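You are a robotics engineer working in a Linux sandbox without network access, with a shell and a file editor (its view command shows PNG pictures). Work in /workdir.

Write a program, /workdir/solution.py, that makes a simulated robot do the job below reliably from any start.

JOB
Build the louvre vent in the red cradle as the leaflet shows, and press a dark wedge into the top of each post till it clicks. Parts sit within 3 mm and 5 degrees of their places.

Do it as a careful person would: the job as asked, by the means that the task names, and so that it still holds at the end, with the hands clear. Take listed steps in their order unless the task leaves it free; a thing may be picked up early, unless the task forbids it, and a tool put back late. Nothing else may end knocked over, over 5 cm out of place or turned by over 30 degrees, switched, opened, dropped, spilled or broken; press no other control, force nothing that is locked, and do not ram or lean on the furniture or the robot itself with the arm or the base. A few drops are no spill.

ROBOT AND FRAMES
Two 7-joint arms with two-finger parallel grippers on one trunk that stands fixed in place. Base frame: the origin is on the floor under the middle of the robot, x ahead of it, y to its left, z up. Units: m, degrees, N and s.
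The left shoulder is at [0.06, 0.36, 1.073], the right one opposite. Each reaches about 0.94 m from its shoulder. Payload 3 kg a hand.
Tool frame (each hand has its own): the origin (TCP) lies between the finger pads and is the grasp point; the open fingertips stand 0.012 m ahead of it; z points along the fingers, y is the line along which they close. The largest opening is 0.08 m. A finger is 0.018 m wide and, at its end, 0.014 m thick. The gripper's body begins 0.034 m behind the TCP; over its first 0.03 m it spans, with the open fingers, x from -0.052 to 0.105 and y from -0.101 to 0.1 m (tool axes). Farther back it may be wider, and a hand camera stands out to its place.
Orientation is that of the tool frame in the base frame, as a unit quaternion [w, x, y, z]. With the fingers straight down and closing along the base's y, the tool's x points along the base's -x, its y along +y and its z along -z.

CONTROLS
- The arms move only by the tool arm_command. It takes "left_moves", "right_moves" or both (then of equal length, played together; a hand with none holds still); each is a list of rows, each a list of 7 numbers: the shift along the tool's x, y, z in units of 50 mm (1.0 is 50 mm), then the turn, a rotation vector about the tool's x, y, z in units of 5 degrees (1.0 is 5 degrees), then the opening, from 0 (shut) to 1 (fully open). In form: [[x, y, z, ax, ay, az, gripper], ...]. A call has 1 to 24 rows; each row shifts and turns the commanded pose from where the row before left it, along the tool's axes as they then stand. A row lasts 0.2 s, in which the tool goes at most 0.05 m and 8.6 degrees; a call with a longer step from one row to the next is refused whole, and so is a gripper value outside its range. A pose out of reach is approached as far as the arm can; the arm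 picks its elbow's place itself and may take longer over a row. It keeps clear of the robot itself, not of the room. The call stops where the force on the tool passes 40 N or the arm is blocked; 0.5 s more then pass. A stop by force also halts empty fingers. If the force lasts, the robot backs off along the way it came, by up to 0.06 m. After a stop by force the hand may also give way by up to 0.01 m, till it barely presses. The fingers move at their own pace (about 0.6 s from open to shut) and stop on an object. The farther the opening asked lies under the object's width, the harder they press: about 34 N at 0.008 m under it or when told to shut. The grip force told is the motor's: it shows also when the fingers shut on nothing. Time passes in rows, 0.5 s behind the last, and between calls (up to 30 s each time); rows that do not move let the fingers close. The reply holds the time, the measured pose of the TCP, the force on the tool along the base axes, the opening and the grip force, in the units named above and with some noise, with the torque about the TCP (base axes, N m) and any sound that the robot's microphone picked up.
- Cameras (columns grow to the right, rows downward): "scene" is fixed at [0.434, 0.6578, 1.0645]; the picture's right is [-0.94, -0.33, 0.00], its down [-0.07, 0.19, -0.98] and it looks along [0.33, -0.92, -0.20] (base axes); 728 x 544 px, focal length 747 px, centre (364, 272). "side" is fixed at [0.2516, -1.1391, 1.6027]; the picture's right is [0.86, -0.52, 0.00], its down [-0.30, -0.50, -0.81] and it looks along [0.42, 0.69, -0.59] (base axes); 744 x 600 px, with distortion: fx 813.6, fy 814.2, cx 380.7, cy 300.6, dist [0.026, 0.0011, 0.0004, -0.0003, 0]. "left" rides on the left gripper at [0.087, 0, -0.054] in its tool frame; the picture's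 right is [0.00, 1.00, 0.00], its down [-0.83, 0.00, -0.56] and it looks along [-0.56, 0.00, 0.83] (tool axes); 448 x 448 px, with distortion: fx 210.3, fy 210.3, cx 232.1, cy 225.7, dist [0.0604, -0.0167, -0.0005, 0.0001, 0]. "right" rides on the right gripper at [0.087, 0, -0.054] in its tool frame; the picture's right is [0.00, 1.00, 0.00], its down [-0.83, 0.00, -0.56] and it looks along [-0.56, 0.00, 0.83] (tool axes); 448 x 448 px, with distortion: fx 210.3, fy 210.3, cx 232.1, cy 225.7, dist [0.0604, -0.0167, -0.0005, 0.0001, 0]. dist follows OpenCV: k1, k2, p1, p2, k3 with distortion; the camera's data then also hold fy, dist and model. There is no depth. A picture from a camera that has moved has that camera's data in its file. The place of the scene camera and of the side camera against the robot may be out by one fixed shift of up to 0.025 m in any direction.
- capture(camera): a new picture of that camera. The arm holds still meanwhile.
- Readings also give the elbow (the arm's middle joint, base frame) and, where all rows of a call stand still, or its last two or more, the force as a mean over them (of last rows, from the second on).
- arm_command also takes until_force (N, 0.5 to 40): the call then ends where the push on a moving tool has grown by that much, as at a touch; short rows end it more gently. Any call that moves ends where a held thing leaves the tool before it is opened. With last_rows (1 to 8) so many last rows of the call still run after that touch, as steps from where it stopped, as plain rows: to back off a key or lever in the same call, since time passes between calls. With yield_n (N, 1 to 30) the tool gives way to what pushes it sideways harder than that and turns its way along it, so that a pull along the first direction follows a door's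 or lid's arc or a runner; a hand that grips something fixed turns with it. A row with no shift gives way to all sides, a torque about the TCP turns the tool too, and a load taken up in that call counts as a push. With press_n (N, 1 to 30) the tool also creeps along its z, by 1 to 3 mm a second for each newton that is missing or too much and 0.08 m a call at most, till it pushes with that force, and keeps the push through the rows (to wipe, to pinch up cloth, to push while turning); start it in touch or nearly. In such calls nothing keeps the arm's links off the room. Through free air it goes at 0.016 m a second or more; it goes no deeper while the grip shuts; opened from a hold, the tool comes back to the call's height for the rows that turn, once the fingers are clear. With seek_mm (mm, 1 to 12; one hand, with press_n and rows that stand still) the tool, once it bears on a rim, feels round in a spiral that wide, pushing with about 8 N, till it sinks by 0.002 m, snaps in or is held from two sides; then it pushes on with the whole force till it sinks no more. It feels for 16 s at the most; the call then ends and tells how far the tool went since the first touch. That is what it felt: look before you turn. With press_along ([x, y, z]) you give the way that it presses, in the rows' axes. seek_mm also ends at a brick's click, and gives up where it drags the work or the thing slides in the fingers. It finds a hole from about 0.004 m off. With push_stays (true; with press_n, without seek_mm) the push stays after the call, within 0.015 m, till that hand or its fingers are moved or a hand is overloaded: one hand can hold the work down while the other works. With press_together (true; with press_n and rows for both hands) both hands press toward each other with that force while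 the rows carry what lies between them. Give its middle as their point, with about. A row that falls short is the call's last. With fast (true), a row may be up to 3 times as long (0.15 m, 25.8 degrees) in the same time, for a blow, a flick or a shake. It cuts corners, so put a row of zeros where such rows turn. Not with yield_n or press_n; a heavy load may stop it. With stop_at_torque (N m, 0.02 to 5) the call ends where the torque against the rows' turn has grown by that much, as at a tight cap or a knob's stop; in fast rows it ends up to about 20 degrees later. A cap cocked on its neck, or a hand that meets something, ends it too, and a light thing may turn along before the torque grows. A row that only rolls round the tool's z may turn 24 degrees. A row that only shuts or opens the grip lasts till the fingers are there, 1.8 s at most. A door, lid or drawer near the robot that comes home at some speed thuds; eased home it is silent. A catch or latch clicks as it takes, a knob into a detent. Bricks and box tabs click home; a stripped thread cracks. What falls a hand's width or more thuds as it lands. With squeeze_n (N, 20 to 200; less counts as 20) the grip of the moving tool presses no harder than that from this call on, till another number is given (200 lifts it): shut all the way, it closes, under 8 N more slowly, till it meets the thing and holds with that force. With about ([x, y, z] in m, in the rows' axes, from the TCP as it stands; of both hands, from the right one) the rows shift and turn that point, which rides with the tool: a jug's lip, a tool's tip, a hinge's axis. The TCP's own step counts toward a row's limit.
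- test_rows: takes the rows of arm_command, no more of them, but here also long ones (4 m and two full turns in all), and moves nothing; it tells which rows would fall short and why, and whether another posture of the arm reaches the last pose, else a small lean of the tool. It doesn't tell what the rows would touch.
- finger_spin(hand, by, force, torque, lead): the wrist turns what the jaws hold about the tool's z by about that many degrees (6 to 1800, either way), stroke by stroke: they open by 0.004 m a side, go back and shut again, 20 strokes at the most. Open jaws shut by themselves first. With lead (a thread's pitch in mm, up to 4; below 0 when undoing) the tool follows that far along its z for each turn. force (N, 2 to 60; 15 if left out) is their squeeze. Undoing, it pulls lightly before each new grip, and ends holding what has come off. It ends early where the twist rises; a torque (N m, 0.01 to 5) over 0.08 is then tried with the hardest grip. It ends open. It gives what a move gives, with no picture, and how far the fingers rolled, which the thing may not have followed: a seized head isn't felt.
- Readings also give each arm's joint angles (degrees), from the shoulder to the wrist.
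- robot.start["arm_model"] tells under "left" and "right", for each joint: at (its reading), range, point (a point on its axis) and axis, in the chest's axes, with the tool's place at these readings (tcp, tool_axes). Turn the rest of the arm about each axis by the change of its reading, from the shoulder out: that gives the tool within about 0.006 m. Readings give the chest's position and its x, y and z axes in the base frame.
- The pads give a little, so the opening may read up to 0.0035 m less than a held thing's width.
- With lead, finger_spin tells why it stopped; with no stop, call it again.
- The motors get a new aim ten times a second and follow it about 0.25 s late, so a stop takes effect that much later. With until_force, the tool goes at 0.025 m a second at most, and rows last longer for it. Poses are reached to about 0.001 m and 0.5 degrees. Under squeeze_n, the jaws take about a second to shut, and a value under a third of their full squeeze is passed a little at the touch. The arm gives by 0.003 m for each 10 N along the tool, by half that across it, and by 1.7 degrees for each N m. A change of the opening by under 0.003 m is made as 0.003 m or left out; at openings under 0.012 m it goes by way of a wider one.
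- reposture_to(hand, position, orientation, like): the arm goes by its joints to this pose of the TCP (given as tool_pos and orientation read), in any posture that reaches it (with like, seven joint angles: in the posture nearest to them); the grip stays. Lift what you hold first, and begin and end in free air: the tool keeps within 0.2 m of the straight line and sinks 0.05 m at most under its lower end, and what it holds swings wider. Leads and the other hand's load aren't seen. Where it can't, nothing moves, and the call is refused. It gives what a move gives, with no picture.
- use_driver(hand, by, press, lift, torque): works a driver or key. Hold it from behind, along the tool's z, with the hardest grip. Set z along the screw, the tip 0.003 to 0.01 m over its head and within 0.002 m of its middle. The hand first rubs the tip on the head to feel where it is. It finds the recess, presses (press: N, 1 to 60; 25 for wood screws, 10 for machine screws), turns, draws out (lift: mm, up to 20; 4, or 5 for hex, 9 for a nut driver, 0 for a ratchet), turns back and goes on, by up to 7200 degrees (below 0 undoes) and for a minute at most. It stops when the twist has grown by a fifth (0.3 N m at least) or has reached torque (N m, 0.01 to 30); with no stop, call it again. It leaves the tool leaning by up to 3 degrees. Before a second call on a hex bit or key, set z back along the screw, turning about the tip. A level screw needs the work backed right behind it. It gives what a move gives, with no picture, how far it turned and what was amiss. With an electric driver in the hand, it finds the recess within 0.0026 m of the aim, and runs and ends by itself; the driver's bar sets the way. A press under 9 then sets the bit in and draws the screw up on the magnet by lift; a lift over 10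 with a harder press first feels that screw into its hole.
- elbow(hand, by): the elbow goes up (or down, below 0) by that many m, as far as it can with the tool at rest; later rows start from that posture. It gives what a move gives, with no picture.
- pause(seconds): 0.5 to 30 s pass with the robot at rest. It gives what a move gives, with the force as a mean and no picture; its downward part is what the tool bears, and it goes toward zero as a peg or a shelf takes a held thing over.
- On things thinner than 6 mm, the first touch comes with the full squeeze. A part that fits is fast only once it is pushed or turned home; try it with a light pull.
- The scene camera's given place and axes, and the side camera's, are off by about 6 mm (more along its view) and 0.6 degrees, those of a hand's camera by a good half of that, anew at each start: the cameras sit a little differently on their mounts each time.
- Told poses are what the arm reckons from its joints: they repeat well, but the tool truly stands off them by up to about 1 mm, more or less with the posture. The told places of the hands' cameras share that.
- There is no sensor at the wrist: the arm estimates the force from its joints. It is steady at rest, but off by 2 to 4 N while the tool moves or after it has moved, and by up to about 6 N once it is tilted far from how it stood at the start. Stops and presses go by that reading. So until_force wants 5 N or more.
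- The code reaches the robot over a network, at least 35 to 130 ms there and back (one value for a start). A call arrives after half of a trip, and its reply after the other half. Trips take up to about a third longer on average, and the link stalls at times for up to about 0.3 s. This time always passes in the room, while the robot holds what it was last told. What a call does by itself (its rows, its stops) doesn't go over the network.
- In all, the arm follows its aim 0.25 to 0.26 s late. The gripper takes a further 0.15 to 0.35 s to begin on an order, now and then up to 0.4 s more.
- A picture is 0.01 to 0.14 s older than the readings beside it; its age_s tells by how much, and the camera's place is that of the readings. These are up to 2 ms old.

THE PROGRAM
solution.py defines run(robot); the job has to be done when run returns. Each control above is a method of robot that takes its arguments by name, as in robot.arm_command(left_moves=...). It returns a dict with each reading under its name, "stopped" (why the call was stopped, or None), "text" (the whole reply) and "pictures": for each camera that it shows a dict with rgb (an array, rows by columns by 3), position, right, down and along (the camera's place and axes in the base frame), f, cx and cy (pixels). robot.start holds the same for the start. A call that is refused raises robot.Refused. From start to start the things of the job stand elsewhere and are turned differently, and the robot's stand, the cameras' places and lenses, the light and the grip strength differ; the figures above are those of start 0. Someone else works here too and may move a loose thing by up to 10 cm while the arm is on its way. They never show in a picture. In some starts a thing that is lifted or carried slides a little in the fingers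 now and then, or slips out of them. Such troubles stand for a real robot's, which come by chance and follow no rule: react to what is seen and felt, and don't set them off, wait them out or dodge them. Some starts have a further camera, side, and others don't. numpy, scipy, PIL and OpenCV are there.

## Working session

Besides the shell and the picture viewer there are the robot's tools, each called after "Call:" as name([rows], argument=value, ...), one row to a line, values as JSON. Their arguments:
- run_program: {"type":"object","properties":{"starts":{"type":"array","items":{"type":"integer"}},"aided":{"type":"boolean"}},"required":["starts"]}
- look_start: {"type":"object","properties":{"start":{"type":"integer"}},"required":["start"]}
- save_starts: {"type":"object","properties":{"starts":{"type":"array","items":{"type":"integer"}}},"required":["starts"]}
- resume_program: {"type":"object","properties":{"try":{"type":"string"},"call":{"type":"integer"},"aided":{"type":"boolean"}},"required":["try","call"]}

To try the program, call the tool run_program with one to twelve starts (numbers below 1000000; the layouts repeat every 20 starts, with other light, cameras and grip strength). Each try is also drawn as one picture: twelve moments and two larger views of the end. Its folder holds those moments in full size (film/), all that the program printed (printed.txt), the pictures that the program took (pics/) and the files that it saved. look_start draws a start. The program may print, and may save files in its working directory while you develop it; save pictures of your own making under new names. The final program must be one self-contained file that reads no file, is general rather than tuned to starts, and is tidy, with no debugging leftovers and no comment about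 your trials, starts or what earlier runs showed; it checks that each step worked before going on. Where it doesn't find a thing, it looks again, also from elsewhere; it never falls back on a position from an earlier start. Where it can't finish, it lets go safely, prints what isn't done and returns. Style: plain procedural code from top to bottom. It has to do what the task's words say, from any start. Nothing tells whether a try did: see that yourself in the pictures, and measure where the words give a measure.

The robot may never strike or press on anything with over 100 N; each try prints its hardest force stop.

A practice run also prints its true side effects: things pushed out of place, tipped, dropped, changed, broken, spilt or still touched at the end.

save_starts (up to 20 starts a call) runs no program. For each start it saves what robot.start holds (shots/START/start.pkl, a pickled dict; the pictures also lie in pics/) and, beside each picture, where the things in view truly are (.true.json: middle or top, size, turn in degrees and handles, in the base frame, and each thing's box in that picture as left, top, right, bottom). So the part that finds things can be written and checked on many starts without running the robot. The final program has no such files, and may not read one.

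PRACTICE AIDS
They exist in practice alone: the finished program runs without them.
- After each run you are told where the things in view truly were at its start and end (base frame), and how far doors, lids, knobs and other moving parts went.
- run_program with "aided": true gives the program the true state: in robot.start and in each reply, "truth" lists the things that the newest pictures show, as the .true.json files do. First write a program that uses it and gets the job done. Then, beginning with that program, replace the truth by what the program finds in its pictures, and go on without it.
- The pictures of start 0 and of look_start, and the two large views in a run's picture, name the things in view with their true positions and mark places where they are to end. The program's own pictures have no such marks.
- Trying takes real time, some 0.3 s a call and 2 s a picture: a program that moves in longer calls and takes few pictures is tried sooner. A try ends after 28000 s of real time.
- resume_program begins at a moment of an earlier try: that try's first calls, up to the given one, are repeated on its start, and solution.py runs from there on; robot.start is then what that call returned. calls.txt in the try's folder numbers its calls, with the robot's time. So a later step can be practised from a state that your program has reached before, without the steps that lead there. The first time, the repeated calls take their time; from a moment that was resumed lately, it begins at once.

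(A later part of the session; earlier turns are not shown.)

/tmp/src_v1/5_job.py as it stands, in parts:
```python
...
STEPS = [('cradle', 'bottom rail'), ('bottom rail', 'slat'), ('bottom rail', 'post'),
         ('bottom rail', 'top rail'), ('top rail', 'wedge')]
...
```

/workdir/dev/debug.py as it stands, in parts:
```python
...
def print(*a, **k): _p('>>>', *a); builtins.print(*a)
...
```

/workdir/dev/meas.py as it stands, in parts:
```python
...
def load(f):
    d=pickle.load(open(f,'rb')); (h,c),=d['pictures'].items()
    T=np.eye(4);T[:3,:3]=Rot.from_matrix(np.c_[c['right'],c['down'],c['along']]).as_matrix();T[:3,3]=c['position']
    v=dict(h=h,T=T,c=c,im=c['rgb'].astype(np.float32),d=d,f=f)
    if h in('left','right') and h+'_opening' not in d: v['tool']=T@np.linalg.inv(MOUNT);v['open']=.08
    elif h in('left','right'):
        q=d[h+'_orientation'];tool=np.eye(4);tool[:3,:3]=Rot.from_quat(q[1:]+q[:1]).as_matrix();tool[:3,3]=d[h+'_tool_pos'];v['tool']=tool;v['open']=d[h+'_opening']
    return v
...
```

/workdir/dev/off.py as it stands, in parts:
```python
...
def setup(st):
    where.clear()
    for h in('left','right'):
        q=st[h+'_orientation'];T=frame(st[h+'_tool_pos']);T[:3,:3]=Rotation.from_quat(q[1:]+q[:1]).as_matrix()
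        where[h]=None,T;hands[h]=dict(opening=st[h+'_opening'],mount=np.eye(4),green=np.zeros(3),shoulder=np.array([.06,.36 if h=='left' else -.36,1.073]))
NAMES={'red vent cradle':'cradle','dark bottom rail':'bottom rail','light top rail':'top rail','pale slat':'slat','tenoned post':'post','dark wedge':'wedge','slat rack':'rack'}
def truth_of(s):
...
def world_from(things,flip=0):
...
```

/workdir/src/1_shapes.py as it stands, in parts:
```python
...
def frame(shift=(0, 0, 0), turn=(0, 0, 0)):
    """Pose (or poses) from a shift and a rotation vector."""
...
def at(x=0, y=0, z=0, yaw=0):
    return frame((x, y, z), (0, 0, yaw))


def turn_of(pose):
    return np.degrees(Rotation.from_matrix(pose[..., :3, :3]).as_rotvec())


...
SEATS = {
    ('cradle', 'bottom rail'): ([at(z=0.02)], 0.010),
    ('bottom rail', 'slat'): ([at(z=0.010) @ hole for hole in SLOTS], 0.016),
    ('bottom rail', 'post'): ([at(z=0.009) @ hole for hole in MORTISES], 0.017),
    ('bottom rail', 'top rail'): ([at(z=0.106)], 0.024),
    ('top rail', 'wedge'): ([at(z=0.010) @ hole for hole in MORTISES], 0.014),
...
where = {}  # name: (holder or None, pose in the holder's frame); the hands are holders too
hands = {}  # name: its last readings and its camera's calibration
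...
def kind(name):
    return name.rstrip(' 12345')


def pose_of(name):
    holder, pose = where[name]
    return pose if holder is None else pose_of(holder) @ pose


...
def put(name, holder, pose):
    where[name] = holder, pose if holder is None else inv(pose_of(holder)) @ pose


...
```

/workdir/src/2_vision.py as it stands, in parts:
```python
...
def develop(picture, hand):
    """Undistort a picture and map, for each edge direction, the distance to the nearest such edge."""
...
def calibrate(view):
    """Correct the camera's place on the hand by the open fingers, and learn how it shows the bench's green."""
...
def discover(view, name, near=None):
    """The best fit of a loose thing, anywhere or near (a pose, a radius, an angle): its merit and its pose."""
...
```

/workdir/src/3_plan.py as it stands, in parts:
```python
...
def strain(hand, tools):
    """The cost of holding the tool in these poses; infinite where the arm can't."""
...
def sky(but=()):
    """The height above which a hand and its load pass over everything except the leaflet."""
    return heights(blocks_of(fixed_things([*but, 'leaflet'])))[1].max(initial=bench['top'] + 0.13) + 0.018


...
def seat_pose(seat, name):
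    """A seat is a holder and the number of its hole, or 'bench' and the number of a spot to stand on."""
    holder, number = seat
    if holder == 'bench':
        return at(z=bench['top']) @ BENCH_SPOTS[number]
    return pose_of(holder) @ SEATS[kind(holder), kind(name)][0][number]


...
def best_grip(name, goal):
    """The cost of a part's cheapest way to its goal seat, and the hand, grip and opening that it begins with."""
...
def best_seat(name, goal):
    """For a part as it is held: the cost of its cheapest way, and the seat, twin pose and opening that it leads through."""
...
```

```bash
cd /workdir && cat src/6_job.py; cat dev/debug.py; cat dev/off.py; cat dev/brief.sh; cat build.sh
```

```text
# ---------------------------------------------------------------- picking up and seating

def pick(robot, name, hand, grip, opening):
    """Take a part with this grip, unless it turns out to lie so differently that a new plan is due."""
    giver = where[name][0] if where[name][0] in hands else None
    height, expected = max(sky(), heights(blocks_of([name]))[1].max() + 0.02), pose_of(name)
    if not giver:
        park(robot, other_than(hand))
    hands[hand]['aperture'] = min(opening, 0.08)
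    travel(robot, hand, raised(hand, expected @ grip[0], height), height)
    for first in (True, False):
        view = observe(robot, hand, name, anywhere=first)
        if kind(name) in RESTS and where[name][0] in (None, *hands):
            which_end_up(view, name)
        distance, angle = miss(pose_of(name), expected)
        if distance > 0.02 or angle > 15:
            return
        goal = pose_of(name) @ grip[0]
        hover = raised(hand, goal, heights(blocks_of([name]))[1].max() + 0.015)
        if pose_of(hand)[2, 3] - hover[2, 3] < 0.035:
            break
        move(robot, hand, [at(z=0.03) @ hover, hover])
    move(robot, hand, [at(z=0.03) @ goal])
    creep(robot, hand, [at(z=0.022) @ goal, goal], 8)
    if miss(pose_of(hand), goal)[0] < 0.005:
        set_fingers(robot, hand, 0)
    if abs(hands[hand]['opening'] - grip[1]) > 0.003:
        set_fingers(robot, hand, opening)
        move(robot, hand, [at(z=0.04) @ pose_of(hand)], pace=0.02)
        setbacks.append((hand, goal))
        raise Trouble(f'the fingers did not get hold of the {kind(name)}')
    where[name] = hand, inv(grip[0])
    hands[hand]['width'] = grip[1]
    if giver:
        set_fingers(robot, giver, hands[giver]['width'] + 0.02)
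        move(robot, giver, [pose_of(giver) @ at(z=-0.14)])
    else:
        move(robot, hand, [at(z=0.01) @ goal, at(z=0.03) @ goal], pace=0.02)


def hold_out(robot, name):
    """Hold a part upright from the side, where the other hand can best take it."""
    hand, held = where[name]
    park(robot, other_than(hand))
    side = np.sign(hands[hand]['shoulder'][1])
    tools = np.array([at(0.63, 0, sky() + 0.1, yaw) @ inv(held) for yaw in range(0, 360, 15)])
    travel(robot, hand, tools[np.argmin(strain(hand, tools) + 3 * (tools[:, :2, 2] @ (-0.34, 0.94 * side)))])
    observe(robot, hand)


def viewpoint(hand, tool):
    """A pose near the tool's goal from which the hand's camera sees both ends of the cradle past a held rail."""
    eye, bulk, around, cradle = hands[hand]['eye'], bulk_of(hand), obstacles(), pose_of('cradle')
    marks = SHAPES['cradle']['marks']
    ends = moved(cradle, np.concatenate([marks[marks[:, 0] > 0.12], marks[marks[:, 0] < -0.12]]))
    best = -np.inf, tool
    for yaw, x, y, z in itertools.product((0, 90, -90), (-0.04, 0, 0.04, 0.08), (0, -0.14, 0.14), (0, 0.05)):
        pose = cradle @ at(yaw=yaw) @ inv(cradle) @ tool
        pose = raised(hand, frame((pose @ (x, y, 0, 0))[:3] * (1, 1, 0)) @ pose, sky() + z)
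        local = moved(inv(pose @ eye), ends)
        seen = abs(local[:, :2]).max(1) < 0.92 * local[:, 2]
        seen &= ~hidden((pose @ eye)[:3, 3], ends, np.concatenate([pose @ bulk, around]))
        shares = [end.mean() for end in np.array_split(seen, 2)]
        worth = min(shares) + sum(shares) / 4 - abs(y) - 2 * z - abs(x) - 0.05 * strain(hand, pose)
        if worth > best[0] and clearance(pose @ bulk[None], around)[0] > 0.012:
            best = worth, pose
    return best[1]


def feel(robot, hand):
    """Feel round for the hole with the part bearing on its rim."""
    down = (-pose_of(hand)[2, :3]).tolist()
    return note(robot.arm_command(**{hand + '_moves': [[0] * 7] * 5}, press_n=10, seek_mm=3, press_along=down))


def insert(robot, name, seat, twin):
    """Set the held part into a seat and keep hold of it. False if so much has changed that a new plan is due."""
    (hand, held), holder, expected = where[name], seat[0], seat_pose(seat, name)
    depth = 0 if holder == 'bench' else SEATS[kind(holder), kind(name)][1]

    def tool(lift):
        return at(z=lift) @ seat_pose(seat, name) @ twin @ inv(where[name][1])

    def changed():
        distance, angle = miss(inv(where[name][1]), inv(held))
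        return miss(seat_pose(seat, name), expected)[0] > 0.02 or distance > 0.006 or angle > 6

    park(robot, other_than(hand))
    travel(robot, hand, viewpoint(hand, tool(0)) if 'rail' in name else raised(hand, tool(0), sky()))
    observe(robot, hand, holder, anywhere=True)
    if changed():
        return False
    if 'rail' in name:
        travel(robot, hand, tool(depth + 0.022))
    elif pose_of(hand)[2, 3] > tool(depth + 0.04)[2, 3]:
        move(robot, hand, [at(z=pose_of(hand)[2, 3] - tool(0)[2, 3] - 0.005) @ tool(0), tool(depth + 0.022)])
    for _ in range(3):
        observe(robot, hand, holder)
        if changed():
            return False
        creep(robot, hand, [tool(depth + 0.012), tool(-0.003)])
        if pose_of(hand)[2, 3] - tool(0)[2, 3] > 0.004 and holder != 'bench':
            feel(robot, hand)
        observe(robot, hand)
        high = (pose_of(name) - seat_pose(seat, name))[2, 3]
        if high < 0.004 and miss(pose_of(name), seat_pose(seat, name) @ twin)[0] < 0.008:
            return True
        move(robot, hand, [at(z=depth + 0.022 - min(high, depth)) @ pose_of(hand)], pace=0.02)
    setbacks.append((hand, tool(0)))
    raise Trouble(f'the {kind(name)} does not go into its seat')


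def release(robot, name, seat, twin, opening):
    hand = where[name][0]
    put(name, None if seat[0] == 'bench' else seat[0], seat_pose(seat, name) @ twin)
    set_fingers(robot, hand, opening)
    move(robot, hand, [at(z=0.035) @ pose_of(hand)], pace=0.025)
    observe(robot, hand, name)


def press_home(robot, hand, name, since):
    """Press straight down, harder each time, until a click is among the sounds from this one on."""
    for force in (20, 28, 36):
        if not any('snap' in sound or 'click' in sound for sound in sounds[since:]):
            follow(robot, hand, [at(z=-0.024) @ pose_of(hand)], pace=0.002, until_force=force)
    if any('snap' in sound or 'click' in sound for sound in sounds[since:]):
        clicked.add(name)


def sits(name, seat):
    """Whether a part, as last seen, is well within its tolerance of the seat."""
    if where[name][0] != seat[0]:
        return False
    middle = frame(SHAPES[kind(name)]['marks'].mean(0))
    distance, angle = min((miss(middle_of(name), seat_pose(seat, name) @ twin @ middle) for twin in SYMMETRY),
                          key=lambda pair: pair[1])
    return name in clicked or distance < 0.0028 and angle < (1.5 if 'rail' in name else 4.5)


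def advance(robot, name, goal):
    """Do the next thing that brings a part nearer to its goal seat."""
    hand = where[name][0]
    if hand in hands:
        cost, seat, twin, opening = best_seat(name, goal)
        if np.isfinite(cost):
            since = len(sounds)
            if insert(robot, name, seat, twin):
                if kind(name) == 'wedge' and seat == goal:
                    press_home(robot, hand, name, since)
                release(robot, name, seat, twin, opening)
            return
        hold_out(robot, name)
    cost, hand, grip, opening = best_grip(name, goal)
    if not np.isfinite(cost):
        if where[name][0] is None:
            lose(name)
        raise Trouble(f'no arm can bring the {kind(name)} to its seat')
    pick(robot, name, hand, grip, opening)


def bring(robot, name, goal):
    """Carry a part to its seat, hop by hop, and see that it sits."""
    troubles = 0
    for _ in range(30):
        try:
            if troubles < 0:
                troubles = -troubles
                back_off(robot)
            for thing in sorted(lost, key=lambda thing: thing not in FIXTURES):
                find(robot, thing, near=(pose_of(thing), 0.4, 85) if thing in FIXTURES else None)
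            if sits(name, goal):
                return
            advance(robot, name, goal)
        except Trouble as trouble:
            print(trouble)
            if troubles >= 6:
                raise
            troubles = -troubles - 1
    raise Trouble(f'the {kind(name)} does not come to sit')


# ---------------------------------------------------------------- the job

STEPS = [('cradle', 'bottom rail'), ('bottom rail', 'slat'), ('bottom rail', 'post'),
         ('bottom rail', 'top rail'), ('top rail', 'wedge')]


def fill(robot, holder, part):
    """Fill all the holder's seats for this kind of part, the hardest to reach first."""
    goals = [(holder, i) for i in range(len(SEATS[holder, part][0]))]
    parts = [name for name in where if kind(name) == part]
    while goals:
        options = [min((best_grip(name, goal)[0], name, goal) for name in parts) for goal in goals]
        _, name, goal = max(options, key=lambda option: option[0] if option[0] < 16 else -option[0])
        bring(robot, name, goal)
        goals.remove(goal)
        parts.remove(name)


def run(robot):
    start = robot.start
    for hand in ('left', 'right'):
        chest = np.array(start['chest position']) + np.array(start['arm_model'][hand]['point'][1]) @ start['chest axes']
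        hands[hand] = {'shoulder': chest, 'aperture': 0.08, 'mount': np.eye(4), 'green': np.zeros(3)}
    note(start)
    try:
        survey(robot)
        for holder, part in STEPS:
            fill(robot, holder, part)
        for hand in hands:
            park(robot, hand)
        print('The vent is built.')
    except Trouble as trouble:
        print('Not done:', trouble)


# ================= development only
import os, pickle, time, copy, traceback
_log = open('log.txt', 'w') if os.path.basename(os.getcwd()) != 'workdir' else None
import builtins
def _p(*a): builtins.print(*a, file=_log, flush=True)
def print(*a, **k): _p('>>>', *a); builtins.print(*a)
_S = {'n': 0, 't': 0, 'call': 0}
def _fmt(P): return '[%.4f %.4f %.4f|%s]' % (*P[:3, 3], ' '.join('%.1f' % a for a in turn_of(P)))
def _wrap(name, after=None, before=None):
    f = globals()[name]
    def g(*a, **k):
        if before: before(*a, **k)
        r = f(*a, **k)
        if after: after(r, *a, **k)
        return r
    globals()[name] = g
def _overlay(v, sc=2):
    im = np.uint8(np.clip(np.maximum(v['light'],0)**(1/2.2), 0, 255))[..., ::-1]
    im = cv2.resize(im, None, fx=sc, fy=sc, interpolation=cv2.INTER_CUBIC)
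    names = [n for n in where if n not in hands]
    if names:
        marks, n, l = outline(v, model_of(names), np.eye(4)); ok = v['distance'][(direction_of(n), *cells(v, pixels(v, marks)))] < 1.2
        for p, o in zip(pixels(v, marks).T, ok): cv2.circle(im, tuple(np.round((p + .5) * sc - .5).astype(int)), 1, (0, 255, 255) if o else (255, 0, 255), -1)
    return im
def _flush():
    if _S.get('view') is not None:
        cv2.imwrite('v%03d.jpg' % _S['vn'], _overlay(_S['view']), [cv2.IMWRITE_JPEG_QUALITY, 88]); _S['view'] = None
class _Robot:
    def __init__(self, r): self.r = r; self.start = r.start
    def __getattr__(self, n):
        def call(**k):
            if n != 'test_rows': _flush()
            _S['call'] += 1
            pickle.dump((where, hands, bench, globals().get('clicked')), open('state%03d.pkl' % (_S['call'] - 1), 'wb')) if n == 'capture' else None
            r = getattr(self.r, n)(**k)
            _S['t'] = r.get('t', _S['t']); _S['reply'] = r
            if r.get('heard'): _p('      HEARD', r['heard'])
            if n == 'capture': _S['pic'] = {a: b for a, b in r['pictures'][k['camera']].items()}
            return r
        return call
def _look(v, robot, hand):
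    _S['view'] = v; _S['vn'] = _S['call']; _p('   look', _S['call'], hand, 't=%.0f' % _S['t'], 'faint %.0f' % v['faint'])
    pickle.dump((_S['pic'], hand), open('pic%03d.pkl' % _S['call'], 'wb'))
_wrap('look', _look)
def _bf0(view, name, *a): _S['before'] = pose_of(name)
def _bf(r, view, name, pivot, spreads):
    if _S.get('quiet'): return
    D = inv(pivot) @ pose_of(name) @ inv(_S['before']) @ pivot; m = model_of(shown(name)); e, l = edge_support(view, m, np.eye(4))
    _p('     fit %-11s %.2f (e%.2f c%.2f L%d) d %s mm %s deg' % (name, r, e, colour_support(view, m, np.eye(4)), l, np.round(D[:3, 3] * 1e3, 1), np.round(turn_of(D), 1)))
_wrap('best_fit', _bf, _bf0)
_wrap('discover', lambda r, view, name, *a: (_S.update(quiet=0), _p('     discover', name, view['hand'], '%.2f' % r[0], _fmt(r[1]))), lambda *a: _S.update(quiet=1))
_wrap('locate', lambda r, view, name, *a: _p('     locate', name, '%.2f' % r[0], r[1][0]))
_wrap('find', None, lambda robot, name, *a, **k: _p('FIND', _S['call'], name))
def _weu0(view, name): _S['z0'] = pose_of(name)[:3, 2]; _S['shares'] = []
_wrap('edge_support', lambda r, *a: _S.get('shares', []).append(round(float(r[0]), 2)))
_wrap('which_end_up', lambda r, view, name: _p('     end_up', _S['shares'], 'FLIP' if pose_of(name)[:3, 2] @ _S['z0'] < 0 else ''), _weu0)
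def _follow(r, robot, hand, poses, **k):
    if r['stopped'] or 'until_force' in k or miss(pose_of(hand), poses[-1])[0] > .002:
        _p('    follow', _S['call'], hand, 'err', np.round((pose_of(hand) - poses[-1])[:3, 3] * 1e3, 1), np.round(turn_of(pose_of(hand) @ inv(poses[-1])), 1), 'F', hands[hand]['force'], 'o', hands[hand]['opening'], 'TOUCH' if 'as was asked' in str(r['stopped']) else (r['stopped'] or '')[:150])
_wrap('follow', _follow)
_wrap('travel', lambda r, robot, hand, goal, *a: _p('    travel', _S['call'], hand, np.round(goal[:3, 3], 3), 'q', _S['reply'][hand + '_joint angles'], 'est', np.round(posture(hand, pose_of(hand)), 3)))
_wrap('pick', None, lambda robot, name, hand, grip, opening, *a: _p('PICK', _S['call'], 't=%.0f' % _S['t'], name, hand, 'w%.0f lean %.0f x%.0f' % (grip[1] * 1e3, np.degrees(np.arcsin(np.clip(grip[0][2, 0], -1, 1))), grip[0][0, 3] * 1e3), 'open %.3f' % opening, _fmt(pose_of(name))))
_wrap('insert', None, lambda robot, name, seat, *a: _p('INSERT', _S['call'], 't=%.0f' % _S['t'], name, seat))
_wrap('feel', lambda r, robot, hand, *a: _p('    feel', np.round((pose_of(hand) - _S['f0'])[:3, 3] * 1e3, 1), 'F', hands[hand]['force'], (r['stopped'] or '').split(': ', 1)[-1][:60]), lambda robot, hand, *a: _S.update(f0=pose_of(hand)))
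_wrap('set_fingers', lambda r, robot, hand, a: _p('    fingers', hand, a, '->', hands[hand]['opening'], r[hand + '_gripper_force'], hands[hand]['force']))
_wrap('calibrate', lambda r, v: _p('     calibrate', r, _fmt(hands[v['hand']]['mount']), hands[v['hand']]['green']))
_run = run
def run(robot):
    np.set_printoptions(suppress=True, linewidth=200); t = time.time()
    try: _run(_Robot(robot))
    except Exception: print(traceback.format_exc())
    _flush()
    for n in where: _p('  END', n, where[n][0], _fmt(middle_of(n)) if n not in hands else '')
    _p('robot time %.0f real %.0f cpu %.0f calls %d' % (_S['t'], time.time() - t, time.process_time(), _S['call']))
"""offline helpers"""
import pickle,sys,time,glob,json
for _f in sorted(glob.glob('/workdir/src/[1-9]_*.py')): exec(compile(open(_f).read(),_f,'exec'))
np.set_printoptions(precision=2,suppress=True,linewidth=200)
def setup(st):
    where.clear()
    for h in('left','right'):
        q=st[h+'_orientation'];T=frame(st[h+'_tool_pos']);T[:3,:3]=Rotation.from_quat(q[1:]+q[:1]).as_matrix()
        where[h]=None,T;hands[h]=dict(opening=st[h+'_opening'],mount=np.eye(4),green=np.zeros(3),shoulder=np.array([.06,.36 if h=='left' else -.36,1.073]))
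NAMES={'red vent cradle':'cradle','dark bottom rail':'bottom rail','light top rail':'top rail','pale slat':'slat','tenoned post':'post','dark wedge':'wedge','slat rack':'rack'}
def truth_of(s):
    T={}
    for k in(s%20,s%20+100):
        for f in glob.glob(f'/workdir/shots/{k}/pics/*.true.json'):
            for t in json.load(open(f))['things']: T[(t['name'],tuple(np.round(t['centre'],2)))]=t
    out=[]
    for t in T.values():
        if not any(t['name']==u['name'] and norm(np.subtract(t['centre'],u['centre']))<.015 for u in out): out.append(t)
    return out
def world_from(things,flip=0):
    lying=[]
    for t in things:
        k=NAMES.get(t['name']) or ('leaflet' if 'leaflet' in t['name'] else None)
        if k in('cradle','rack','bottom rail','top rail'): where[k]=None,at(*t['centre'][:2],t['centre'][2]-t['size'][2]/2,t['yaw'])
        if k=='leaflet': where[k]=None,at(*t['centre'][:2],.74,t['yaw'])@at(y=-.0965)
        if k=='post' and t['tilt']>20: lying.append(t)
    for k in('slat','post','wedge'):
        for i,seat in enumerate(SEATS['rack',k][0]):
            P=pose_of('rack')@seat
            if k!='post' or any(t['name']=='tenoned post' and t['tilt']<20 and norm(P[:2,3]-t['centre'][:2])<.02 for t in things): where[f'{k} {i+1}']='rack',seat
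    return lying
def overlay(v,names,sc=2):
    im=np.uint8(np.clip(np.maximum(v['light'],0)**(1/2.2),0,255))[...,::-1];im=cv2.resize(im,None,fx=sc,fy=sc,interpolation=cv2.INTER_CUBIC)
    names=[n for n in names if n not in hands]
    if names:
        marks,n,l=outline(v,model_of(names),np.eye(4));ok=v['distance'][(direction_of(n),*cells(v,pixels(v,marks)))]<1.2
        for p,o in zip(pixels(v,marks).T,ok): cv2.circle(im,tuple(np.round((p+.5)*sc-.5).astype(int)),0 if sc<3 else 1,(0,255,255) if o else (255,0,255),-1)
    return im
def replay(run,n):
    w,h,b,c=pickle.load(open(f'{run}/state{n-1:03d}.pkl','rb'));where.clear();where.update(w);hands.clear();hands.update(h);bench.update(b)
    pic,hand=pickle.load(open(f'{run}/pic{n:03d}.pkl','rb'));return develop(pic,hand)
def fmt(P): return '[%.4f %.4f %.4f|%s]' % (*P[:3, 3], ' '.join('%.1f' % a for a in turn_of(P)))
#!/bin/bash
# one line per hop
awk '/^PICK/{printf "\n%s %s%s %s %s %s%s",$2,$4,$5,substr($6,1,1),$7,$8,$9;next}
/^INSERT/{printf " >%s%s",$(NF-1),$NF;next}
/feel/{printf " feel%s",substr($0,index($0,"["),index($0,"]")-index($0,"[")+1);next}
/TOUCH/{s=substr($0,index($0,"[")+1);s=substr(s,1,index(s,"]")-1);n=split(s,a," ");printf " T%s",a[3];next}
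/HEARD/{printf " *%s*",$2;next}
/^>>>/{printf "\n%s",$0;next}
/^robot time/{printf "\n%s\n",$0}' $1/log.txt | tr -s ' '
#!/bin/bash
cd /workdir; cat src/[1-9]_*.py > solution.py
[ "$1" = final ] || cat dev/debug.py >> solution.py
python3 -c "exec(open('/workdir/solution.py').read())" && wc -l solution.py
```

```bash
cd /workdir && tail -40 runs/010_start48/log.txt | cut -c1-200; ls runs/010_start48 | head -100 | tr '\n' ' '
```

```text
     discover top rail left 0.63 [1.0823 0.7228 0.7873|11.3 26.3 49.4]
     locate top rail 0.63 None
    travel 195 left [0.74  0.6   0.986] q [-28.0, 35.8, 11.3, 80.0, -7.0, 64.5, -15.7] est [  0.644  64.337 -19.617]
   look 196 left t=345 faint 26
     discover top rail left 0.72 [1.1017 0.7427 0.7940|-33.0 4.5 -142.0]
     locate top rail 0.72 None
>>> no arm can bring the top rail to its seat
FIND 198 top rail
    travel 199 left [0.74  0.6   0.986] q [-27.8, 36.0, 11.1, 79.5, -7.3, 65.2, -15.6] est [  0.645  64.948 -19.373]
   look 200 left t=349 faint 26
     discover top rail left 0.54 [1.1001 0.7585 0.7952|-5.4 24.6 34.9]
     locate top rail 0.54 None
    travel 201 left [0.74  0.6   0.986] q [-27.8, 35.9, 11.1, 79.9, -7.3, 64.9, -15.6] est [  0.644  64.703 -19.328]
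   look 202 left t=351 faint 26
     discover top rail left 0.61 [1.1090 0.7347 0.7912|5.5 25.5 44.0]
     locate top rail 0.61 None
    travel 203 left [0.74  0.6   0.986] q [-30.7, 36.4, 15.0, 79.5, -9.5, 65.2, -39.5] est [  0.644  64.595 -44.527]
   look 204 left t=354 faint 26
     fit rack        0.80 (e0.82 c0.97 L596) d [ 0.4 -0.1  0.3] mm [-0.  -0.1 -0. ] deg
     discover top rail left 0.92 [1.1475 0.7645 0.7547|20.5 22.9 83.1]
     locate top rail 0.82 None
>>> no arm can bring the top rail to its seat
>>> Not done: no arm can bring the top rail to its seat
  END left None 
  END right None 
  END leaflet None [1.0236 -0.2177 0.7783|-0.0 -0.0 -87.5]
  END cradle None [0.7573 -0.1580 0.7561|-0.2 0.2 -109.0]
  END rack None [0.7763 0.1652 0.7583|-0.1 -0.1 -90.2]
  END slat 1 bottom rail [0.7353 -0.2229 0.8234|0.0 0.2 -64.0]
  END slat 2 bottom rail [0.7462 -0.1906 0.8234|-0.0 -0.0 -63.9]
  END slat 3 bottom rail [0.7575 -0.1586 0.8234|-0.0 0.2 -63.8]
  END slat 4 bottom rail [0.7797 -0.0942 0.8235|-0.3 0.3 -64.1]
  END slat 5 bottom rail [0.7684 -0.1266 0.8228|0.3 0.2 -64.0]
  END wedge 1 rack [0.7323 0.1905 0.7728|-0.2 -0.2 -90.3]
  END wedge 2 rack [0.7321 0.1404 0.7729|-0.0 0.0 -90.2]
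  END top rail None [1.1536 0.7645 0.7663|20.5 22.9 83.1]
  END bottom rail cradle [0.7573 -0.1585 0.7752|0.2 0.1 71.0]
  END post 1 bottom rail [0.7204 -0.2652 0.8292|-0.0 -0.0 -109.2]
  END post 2 bottom rail [0.7944 -0.0518 0.8292|-0.2 0.4 -109.0]
robot time 354 real 504 cpu 103 calls 204
calls.txt film film.png log.txt pic002.pkl pic004.pkl pic007.pkl pic009.pkl pic012.pkl pic014.pkl pic020.pkl pic022.pkl pic024.pkl pic027.pkl pic030.pkl pic036.pkl pic038.pkl pic040.pkl pic043.pkl pic045.pkl pic051.pkl pic053.pkl pic055.pkl pic058.pkl pic060.pkl pic066.pkl pic068.pkl pic070.pkl pic073.pkl pic076.pkl pic082.pkl pic084.pkl pic086.pkl pic089.pkl pic092.pkl pic098.pkl pic100.pkl pic102.pkl pic105.pkl pic107.pkl pic113.pkl pic115.pkl pic117.pkl pic120.pkl pic123.pkl pic129.pkl pic131.pkl pic133.pkl pic136.pkl pic139.pkl pic141.pkl pic147.pkl pic149.pkl pic157.pkl pic159.pkl pic161.pkl pic164.pkl pic170.pkl pic174.pkl pic176.pkl pic178.pkl pic182.pkl pic184.pkl pic188.pkl pic190.pkl pic194.pkl pic196.pkl pic200.pkl pic202.pkl pic204.pkl pics printed.txt solution.py state001.pkl state003.pkl state006.pkl state008.pkl state011.pkl state013.pkl state019.pkl state021.pkl state023.pkl state026.pkl state029.pkl state035.pkl state037.pkl state039.pkl state042.pkl state044.pkl state050.pkl state052.pkl state054.pkl state057.pkl state059.pkl state065.pkl state067.pkl state069.pkl state072.pkl state075.pkl state081.pkl 
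```

```bash
cd /workdir && grep -n "top rail" runs/010_start48/log.txt | head -30 | cut -c1-160; cat dev/t8.py; cat dev/t6.py
```

```text
24:FIND 7 top rail
25:     discover top rail right 0.84 [0.8837 -0.5386 0.7429|10.0 -0.1 -1.3]
26:     locate top rail 0.84 None
27:     discover top rail left 0.85 [1.1956 0.6795 0.7814|9.7 24.3 59.5]
28:     locate top rail 0.85 None
301:>>> no arm can bring the top rail to its seat
302:FIND 167 top rail
306:     discover top rail left 0.81 [1.0983 0.7342 0.7974|-36.9 3.8 -159.1]
307:     locate top rail 0.81 None
308:>>> no arm can bring the top rail to its seat
309:FIND 172 top rail
312:     discover top rail left 0.68 [1.1007 0.7633 0.7768|14.8 25.0 60.0]
313:     locate top rail 0.68 None
316:     discover top rail left 0.62 [1.0970 0.7285 0.7981|-37.9 4.3 -162.0]
317:     locate top rail 0.62 None
321:     discover top rail left 0.87 [1.1021 0.7411 0.7780|-29.0 16.4 -115.3]
322:     locate top rail 0.87 None
323:>>> no arm can bring the top rail to its seat
324:FIND 180 top rail
327:     discover top rail left 0.63 [1.1012 0.7385 0.7777|-28.8 16.1 -114.6]
328:     locate top rail 0.63 None
331:     discover top rail left 0.66 [1.0924 0.7366 0.7823|-30.2 15.3 -120.5]
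332:     locate top rail 0.66 None
333:>>> no arm can bring the top rail to its seat
334:FIND 186 top rail
337:     discover top rail left 0.69 [1.1004 0.7469 0.7777|14.7 25.3 60.1]
338:     locate top rail 0.69 None
341:     discover top rail left 0.65 [1.0614 0.7171 0.7987|-36.7 8.4 -147.1]
342:     locate top rail 0.65 None
343:>>> no arm can bring the top rail to its seat
exec(open('/workdir/dev/off.py').read())
for s in (5,16):
    st=pickle.load(open(f'/workdir/shots/{s}/start.pkl','rb'));setup(st);lying=world_from(truth_of(s))
    V=[develop(st['pictures'][h],h) for h in hands];[calibrate(v) for v in V];r=max([discover(v,'leaflet') for v in V],key=lambda x:x[0]);where['leaflet']=None,r[1];print(r[0],fmt(r[1]))
    put('bottom rail','cradle',seat_pose(('cradle',0),'bottom rail'))
    for i in range(5): put(f'slat {i+1}','bottom rail',seat_pose(('bottom rail',i),'slat'))
    name=[n for n in where if kind(n)=='post'][0]
    P=max((seat_pose(('bottom rail',i),'post') for i in range(2)),key=lambda P:P[0,3]);print(fmt(P))
    for g in GRIPS['post']:
        T=P@g[0];up=at(z=.13)@T;a=posture('right',T);b=posture('right',up)
        if max(a[0],b[0])>.73: continue
        print('w%d lean %+.0f'%(g[1]*1e3,np.degrees(np.arcsin(g[0][2,0]))),np.round(a,3),np.round(b,3),'hand',clearance((T@HAND_BLOCKS)[None],obstacles([name,'leaflet']))*1e3,'leaf',clearance((T@HAND_BLOCKS)[None],blocks_of(['leaflet']))*1e3,'fing',clearance((T@FINGERS[round(g[1]*1e3+6)])[None],obstacles([name]))*1e3,len(self_clear(name,[g])),rate('right',name,P,[g],obstacles([name]))[0])
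exec(open('/workdir/dev/off.py').read())
def desc(n,o):
    c,h,g,op,seat=o
    if h is None: return 'NONE!!!!!'
    lean=np.degrees(np.arcsin(g[0][2,0]))
    return '%s%.0f/%+.0f%s>%s(%.0f)'%(h[0].upper(),g[1]*1e3,lean,'@%d'%(g[0][0,3]*1e3) if 'rail' in n else '','air' if seat is None else seat[0][:2]+str(seat[1]),c)
def transfer(n,goal):
    out=[]
    for k in range(5):
        o=plan(n,goal);out.append(desc(n,o))
        if o[1] is None: put(n,goal[0],seat_pose(goal,n));break
        if o[4] is None:
            h=o[1];put(n,None,at(.62,0,1.0,0));continue
        put(n,None if o[4][0]=='bench' else o[4][0],seat_pose(o[4],n))
        if o[4]==goal: break
    return '+'.join(out)
for s in map(int,sys.argv[1:]):
    st=pickle.load(open(f'/workdir/shots/{s}/start.pkl','rb'));setup(st);lying=world_from(truth_of(s));t0=time.time()
    if 'leaflet' not in where:
        V=[develop(st['pictures'][h],h) for h in hands];[calibrate(v) for v in V];where['leaflet']=None,max([discover(v,'leaflet') for v in V],key=lambda x:x[0])[1]
    for i,t in enumerate(lying): where[f'post {i+3}']=None,at(*t['centre'],t['yaw'])@frame(turn=(0,90,0))@at(z=-.0605)
    print('--',s,'cradle',pose_of('cradle')[:2,3],round(turn_of(pose_of('cradle'))[2]),'rack',pose_of('rack')[:2,3],'leaf',pose_of('leaflet')[:2,3])
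    line=''
    for holder,k in(('cradle','bottom rail'),('bottom rail','slat'),('bottom rail','post'),('bottom rail','top rail'),('top rail','wedge')):
        goals=[(holder,i) for i in range(len(SEATS[holder,k][0]))];parts=[n for n in where if kind(n)==k]
        while goals:
            best=[min((plan(n,g)[0],n,g) for n in parts) for g in goals];c,n,g=max(best,key=lambda b:b[0] if np.isfinite(b[0]) else -1)
            line+=transfer(n,g)+' ';goals.remove(g);parts.remove(n)
        line+='| '
    print('  ',line,'%.0fs'%(time.time()-t0))
```

View /workdir/runs/010_start48/v204.jpg

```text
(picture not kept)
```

```bash
cd /workdir && grep -n "top rail" runs/009_start28/log.txt | head -8 | cut -c1-160; cat > /tmp/a.py <<'E'
exec(open('/workdir/dev/off.py').read())
for s in range(20):
    T=truth_of(s);o=''
    for t in T:
        k=NAMES.get(t['name'])
        if k in('cradle','rack','bottom rail','top rail') or (k=='post' and t['tilt']>20): o+=' %s(%.2f %.2f y%.0f t%.0f)'%(k[:3],*t['centre'][:2],t['yaw'],t['tilt'])
    print(s,o)
print(set(t['name'] for s in range(20) for t in truth_of(s)))
E
python3 /tmp/a.py
```

```text
13:     discover top rail right 0.85 [0.8871 -0.5409 0.7415|10.7 -0.1 -1.7]
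14:     discover top rail left 0.35 [1.2810 0.8123 0.7400|-5.8 21.4 44.7]
270:>>> no arm can bring the top rail to its seat
271:>>> no arm can bring the top rail to its seat
272:>>> no arm can bring the top rail to its seat
273:>>> Not done: no arm can bring the top rail to its seat
284:  END top rail None [0.8871 -0.5433 0.7544|10.7 -0.1 -1.7]
0  cra(0.73 -0.20 y-159 t0) bot(0.70 -0.46 y-13 t10) top(0.82 -0.59 y-178 t0) rac(0.75 0.06 y-86 t0)
1  cra(0.70 -0.25 y134 t0) bot(0.74 -0.49 y-7 t0) top(0.77 -0.62 y162 t11) rac(0.72 0.07 y-92 t0)
2  cra(0.71 -0.18 y111 t0) bot(0.71 -0.43 y179 t0) top(0.71 -0.54 y-164 t0) rac(0.73 0.17 y-94 t0)
3  cra(0.79 -0.16 y-28 t0) bot(0.81 -0.50 y-8 t0) top(0.80 -0.58 y-8 t0) pos(0.83 0.33 y-92 t78) rac(0.77 0.12 y-90 t0)
4  cra(0.71 -0.19 y179 t0) bot(0.78 -0.43 y-2 t0) top(0.72 -0.54 y-175 t0) rac(0.71 0.18 y-91 t0)
5  cra(0.81 -0.20 y-157 t0) bot(0.82 -0.40 y7 t0) top(0.78 -0.49 y7 t0) pos(0.70 -0.01 y132 t90) rac(0.79 0.18 y-99 t0)
6  cra(0.75 -0.06 y-173 t0) bot(0.72 -0.32 y13 t0) top(0.77 -0.45 y-8 t0) rac(0.74 0.21 y-91 t0)
7  cra(0.74 -0.16 y-166 t0) bot(0.81 -0.45 y11 t0) top(0.83 -0.53 y11 t0) rac(0.71 0.16 y-88 t0)
8  cra(0.76 -0.16 y71 t0) bot(0.84 -0.41 y173 t0) top(0.88 -0.54 y-2 t13) pos(0.63 0.14 y-179 t90) rac(0.77 0.17 y-90 t0)
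9  cra(0.72 -0.08 y-85 t0) bot(0.76 -0.32 y16 t8) top(0.73 -0.47 y-20 t0) rac(0.73 0.22 y-92 t0)
10  cra(0.75 -0.19 y47 t0) bot(0.75 -0.42 y173 t0) top(0.85 -0.53 y170 t0) pos(0.66 0.40 y82 t73) rac(0.71 0.17 y-88 t0)
11  cra(0.76 0.01 y-30 t0) bot(0.79 -0.27 y13 t0) top(0.78 -0.39 y11 t0) rac(0.72 0.28 y-90 t0)
12  cra(0.74 -0.22 y60 t0) bot(0.74 -0.52 y22 t0) top(0.77 -0.59 y22 t0) pos(0.57 0.14 y-17 t90) pos(0.57 0.04 y-17 t90) rac(0.72 0.07 y-90 t0)
13  cra(0.73 -0.15 y22 t0) bot(0.83 -0.42 y179 t0) top(0.77 -0.54 y-14 t11) pos(0.58 0.24 y36 t90) rac(0.73 0.17 y-87 t0)
14  cra(0.78 -0.12 y167 t0) bot(0.78 -0.37 y-14 t0) top(0.76 -0.45 y-14 t0) rac(0.72 0.21 y-93 t0)
15  cra(0.75 -0.11 y-65 t0) bot(0.82 -0.34 y-173 t0) top(0.89 -0.49 y-168 t0) pos(0.70 0.44 y-1 t77) rac(0.77 0.22 y-87 t0)
16  cra(0.78 -0.21 y37 t0) bot(0.82 -0.52 y170 t0) top(0.70 -0.60 y-3 t0) rac(0.72 0.07 y-93 t0)
17  cra(0.76 -0.12 y102 t0) bot(0.81 -0.42 y-18 t0) top(0.74 -0.47 y163 t0) pos(0.59 0.30 y26 t90) rac(0.73 0.21 y-93 t0)
18  cra(0.84 -0.17 y-49 t0) bot(0.80 -0.46 y-9 t0) top(0.84 -0.58 y151 t0) pos(0.73 0.35 y-89 t75) rac(0.77 0.12 y-90 t0)
19  cra(0.74 -0.23 y65 t0) bot(0.78 -0.47 y-5 t0) top(0.77 -0.56 y-5 t0) rac(0.72 0.12 y-92 t0)
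{'louvre vent leaflet', 'light top rail', 'dark bottom rail', 'pale slat', 'orange work shirt', 'vent rail board', 'red vent cradle', 'slat rack', 'dark wedge', 'tenoned post'}
```

```bash
cd /workdir && cat > dev/t6.py <<'E'
exec(open('/workdir/dev/off.py').read())
def transfer(n,goal):
    out=''
    for k in range(6):
        c,h,g,op=best_grip(n,goal)
        if not np.isfinite(c): put(n,goal[0],seat_pose(goal,n));return out+'NONE!!!!'
        out+='%s%.0f/%+.0f%s(%.0f)'%(h[0].upper(),g[1]*1e3,np.degrees(np.arcsin(np.clip(g[0][2,0],-1,1))),'@%d'%(g[0][0,3]*1e3) if 'rail' in n else '',c)
        where[h]=None,pose_of(n)@g[0];where[n]=h,inv(g[0]);hands[h]['width']=g[1];hands[h]['opening']=g[1]
        c,seat,twin,op=best_seat(n,goal)
        if not np.isfinite(c):
            side=np.sign(hands[h]['shoulder'][1]);held=where[n][1]
            tools=np.array([at(0.63,0,sky()+0.1,yaw)@inv(held) for yaw in range(0,360,15)])
            where[h]=None,tools[np.argmin(strain(h,tools)+3*(tools[:,:2,2]@(-0.34,0.94*side)))];out+='>air+';continue
        put(n,None if seat[0]=='bench' else seat[0],seat_pose(seat,n)@twin)
        if seat==goal: return out
        out+='>%s%d+'%(seat[0][:2],seat[1])
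    return out+'LOOP!!!'
for s in map(int,sys.argv[1:]):
    st=pickle.load(open(f'/workdir/shots/{s}/start.pkl','rb'));setup(st);T=truth_of(s);lying=world_from(T);t0=time.time()
    for t in T:
        if 'rail' in t['name'] and 'board' not in t['name'] and t['tilt']>1:
            k=NAMES[t['name']];h=.013 if 'bottom' in k else .01;where[k]=None,at(*t['centre'],t['yaw'])@frame(turn=(t['tilt']*(1 if abs(t['yaw'])<90 else -1),0,0))@at(z=-h)
    if 'leaflet' not in where:
        V=[develop(st['pictures'][h],h) for h in hands];[calibrate(v) for v in V];where['leaflet']=None,at(x=1,yaw=-90);where['leaflet']=None,max([discover(v,'leaflet',(pose_of('leaflet'),1,45)) for v in V],key=lambda x:x[0])[1]
    for i,t in enumerate(lying): where[f'post {i+3}']=None,at(*t['centre'],t['yaw'])@frame(turn=(0,90,0))@at(z=-.0605)
    print('--',s,'cradle',pose_of('cradle')[:2,3],round(turn_of(pose_of('cradle'))[2]),'rack',pose_of('rack')[:2,3],'leaf',pose_of('leaflet')[:2,3])
    line=''
    for holder,k in STEPS:
        goals=[(holder,i) for i in range(len(SEATS[holder,k][0]))];parts=[n for n in where if kind(n)==k]
        while goals:
            options=[min((best_grip(n,g)[0],n,g) for n in parts) for g in goals];_,n,g=max(options,key=lambda o:o[0] if o[0]<16 else -o[0])
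            line+=transfer(n,g)+' ';goals.remove(g);parts.remove(n)
        line+='| '
    print('  ',line,'%.0fs'%(time.time()-t0),flush=True)
E
(python3 dev/t6.py 0 1 2 3 4 5 6 7 8 9 > /tmp/p0.txt 2>&1 &) ; python3 dev/t6.py 10 11 12 13 14 15 16 17 18 19 > /tmp/p1.txt 2>&1; sleep 20; cat /tmp/p0.txt /tmp/p1.txt
```

```text
-- 0 cradle [ 0.73 -0.2 ] -159 rack [0.75 0.06] leaf [ 0.96 -0.19]
   R44/+0@0(1) | R40/-12(2) R40/-12(5) L6/-12(10)>ra4+R40/-12(1) L40/+36(10) L6/-12(12)>ra4+R40/-12(2) | R22/-12(2) R14/-20(4) | R44/-8@0(1) | R20/-12(2) R20/+0(1) |  8s
-- 1 cradle [ 0.7  -0.25] 134 rack [0.72 0.07] leaf [ 0.95 -0.21]
   R44/+0@0(1) | R40/+0(1) R40/+12(4) R40/-20(4) R40/+12(4) L40/-20(3) | R44/+0(1) R44/-20(2) | R44/+0@0(1) | R20/+0(1) L20/+0(1) |  6s
-- 2 cradle [ 0.71 -0.18] 111 rack [0.73 0.17] leaf [ 0.94 -0.08]
   R44/+0@0(1) | R40/-20(2) R40/+20(5) L40/-12(8)>bo4+R40/+0(1) L40/-12(8)>bo4+R40/+0(1) L40/-12(2) | R44/+0(1) L44/+0(1) | R44/+0@0(1) | R20/-12(2) L20/+0(1) |  7s
-- 3 cradle [ 0.79 -0.16] -28 rack [0.77 0.12] leaf [ 1.01 -0.15]
   R44/+0@0(1) | L40/-20(9)>bo0+R6/-12(2) R40/-20(4) L40/-20(8)>bo0+R40/+0(1) L6/-20(11)>bo0+R40/+0(1) L40/+12(10)>ra0+L40/-20(2) | R14/-28(6) L44/-90(9)>air+R44/+0(1) | R44/+0@0(1) | R20/-20(3) L20/+0(2) |  7s
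-- 4 cradle [ 0.71 -0.19] 179 rack [0.71 0.18] leaf [ 0.94 -0.1 ]
   R44/+0@0(1) | R40/-12(2) R40/+20(5) L40/-28(5) L40/-20(2) L40/-12(2) | R44/+0(2) L44/+0(1) | R44/+0@0(1) | R20/-12(2) L20/+0(1) |  6s
-- 5 cradle [ 0.81 -0.2 ] -157 rack [0.79 0.18] leaf [ 1.01 -0.18]
   R44/+0@0(1) | R40/-28(4) L40/-20(11)>ra4+R40/-28(4) L40/-12(11)>ra4+R40/-28(4) L40/-12(11)>ra4+R40/-28(4) L40/-12(11)>ra4+R40/-28(4) | L44/+90(16)>air+R22/+28(8) L44/+0(8)>ra1+R44/-12(3) | R44/+0@0(1) | L20/+0(19)>be0+R20/+0(1) L20/+0(25)>be2+R20/-28(7) |  7s
-- 6 cradle [ 0.75 -0.06] -173 rack [0.74 0.21] leaf [ 0.95 -0.04]
   R44/+0@0(1) | L40/-28(4) L40/-20(3) L40/-12(2) L40/-12(2) L40/+0(1) | R22/+28(9) L44/+0(1) | R44/+0@0(1) | R20/-28(7) L20/+0(1) |  8s
-- 7 cradle [ 0.74 -0.16] -166 rack [0.71 0.16] leaf [ 0.95 -0.12]
   R44/+0@0(1) | R40/-12(2) R40/+20(6) L40/+0(8)>ra4+R40/-12(2) L40/-28(4) L40/-20(3) | R44/+12(3) L44/-12(1) | R44/-8@0(1) | R20/-12(2) L20/-12(2) |  8s
-- 8 cradle [ 0.76 -0.16] 71 rack [0.77 0.17] leaf [ 1.01 -0.22]
   R44/+0@0(1) | L6/-44(9) L6/-36(10) L6/-36(10) R40/-28(7) L6/-12(15)>ra4+R40/-28(7) | R22/-12(3) L44/-90(10)>air+R44/+0(1) | R44/-8@-40(4) | R7/-20(4) L7/-20(3) |  7s
-- 9 cradle [ 0.72 -0.08] -85 rack [0.73 0.22] leaf [ 0.96 -0.14]
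   R44/+0@0(1) | L6/-20(4) R40/-28(6) L40/-20(4) L40/+0(1) L40/+0(1) | R44/-12(3) L44/+0(1) | R44/+0@0(1) | R7/-28(6) L20/+0(1) |  7s
-- 10 cradle [ 0.75 -0.19] 47 rack [0.71 0.17] leaf [ 0.96 -0.12]
   R44/+0@0(1) | R40/-20(2) R40/+20(7) L40/+0(9)>ra4+R40/-20(3) L40/+0(9)>ra4+R40/-12(3) L40/+0(9)>ra4+R40/-12(3) | R22/-12(2) L44/-75(9)>air+R44/+0(1) | R44/-8@20(2) | R20/-12(2) R7/-20(3) |  8s
-- 11 cradle [0.76 0.01] -30 rack [0.72 0.28] leaf [ 0.96 -0.08]
   R44/-8@0(2) | L6/-28(6) L40/-20(3) L40/-12(2) L40/+0(1) L40/+0(1) | R14/-28(6) L44/+0(1) | R44/-8@0(1) | L20/+36(9) L20/+0(1) |  5s
-- 12 cradle [ 0.74 -0.22] 60 rack [0.72 0.07] leaf [ 0.95 -0.2 ]
   R44/+0@0(1) | R40/+0(1) R40/-12(2) R40/-12(2) R40/-20(4) L40/+0(7)>ra3+R40/-12(1) | L44/-75(9)>air+R44/+0(1) L44/-75(9)>air+R44/+0(1) | R44/+0@0(1) | R20/+0(1) R20/+0(1) |  6s
-- 13 cradle [ 0.73 -0.15] 22 rack [0.73 0.17] leaf [ 0.96 -0.16]
   R44/+0@0(1) | R40/-20(2) L40/-28(5) L40/-20(2) L40/-12(2) L40/-12(2) | R22/-12(3) L44/-75(9)>air+R44/+0(1) | R44/+0@0(1) | R20/-12(2) L20/-12(2) |  8s
-- 14 cradle [ 0.78 -0.12] 167 rack [0.72 0.21] leaf [ 0.96 -0.1 ]
   R44/+0@0(1) | R40/-28(5) R40/+28(7) L40/-28(5) L40/-20(2) L40/-12(2) | R22/+28(9) L44/+0(1) | R44/+0@0(1) | R20/-20(4) L20/+0(1) |  7s
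-- 15 cradle [ 0.75 -0.11] -65 rack [0.77 0.22] leaf [ 1.02 -0.19]
   R44/+0@0(1) | L40/+0(7)>bo4+R40/+0(1) L40/+0(7)>bo4+R40/+0(1) L40/+0(7)>bo4+R40/+0(1) L40/-28(5) L40/+0(2) | R44/-28(4) L44/-90(9)>air+R44/+0(1) | R44/-8@40(3) | L20/+0(7)>to0+R20/+0(1) L20/+0(1) |  8s
-- 16 cradle [ 0.78 -0.21] 37 rack [0.72 0.07] leaf [ 0.96 -0.25]
   R44/+0@0(1) | R40/-12(1) R40/+12(4) R40/+12(4) R40/-20(4) R40/-28(8) | R22/-20(7) R44/-12(2) | R44/+0@0(1) | R20/-20(2) R20/+0(1) |  7s
-- 17 cradle [ 0.76 -0.12] 102 rack [0.73 0.21] leaf [ 0.94 -0.03]
   R44/+0@0(2) | R40/-20(3) L40/+0(9)>ra4+R40/-20(3) L40/+0(9)>ra4+R40/-20(3) L40/+0(9)>ra4+R40/-20(3) L40/+0(9)>ra4+R40/-20(3) | R44/-12(1) L44/-75(9)>air+R44/+0(1) | R44/+0@0(1) | R20/-20(3) L20/+0(1) |  7s
-- 18 cradle [ 0.84 -0.17] -49 rack [0.77 0.12] leaf [ 1.01 -0.2 ]
   R44/-8@0(2) | R40/-20(10)>bo1+R6/-20(3) L6/-12(13)>ra4+R40/-20(3) L6/-12(12)>ra4+R40/-20(3) L6/-36(10) L40/+12(25)>be2+R40/-36(6) | R14/-28(6) L44/-75(9)>air+R44/+0(1) | R44/-8@20(2) | R7/-28(4) L20/-12(2) |  7s
-- 19 cradle [ 0.74 -0.23] 65 rack [0.72 0.12] leaf [ 1.24 -0.21]
   R44/+0@0(1) | R40/-12(2) R40/+12(4) R40/+20(7) L40/+0(8)>ra4+R40/-12(2) L40/+0(8)>ra4+R40/-12(2) | R44/+0(1) R14/-28(5) | R44/+0@0(1) | R20/+0(1) R20/-12(2) |  8s
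```

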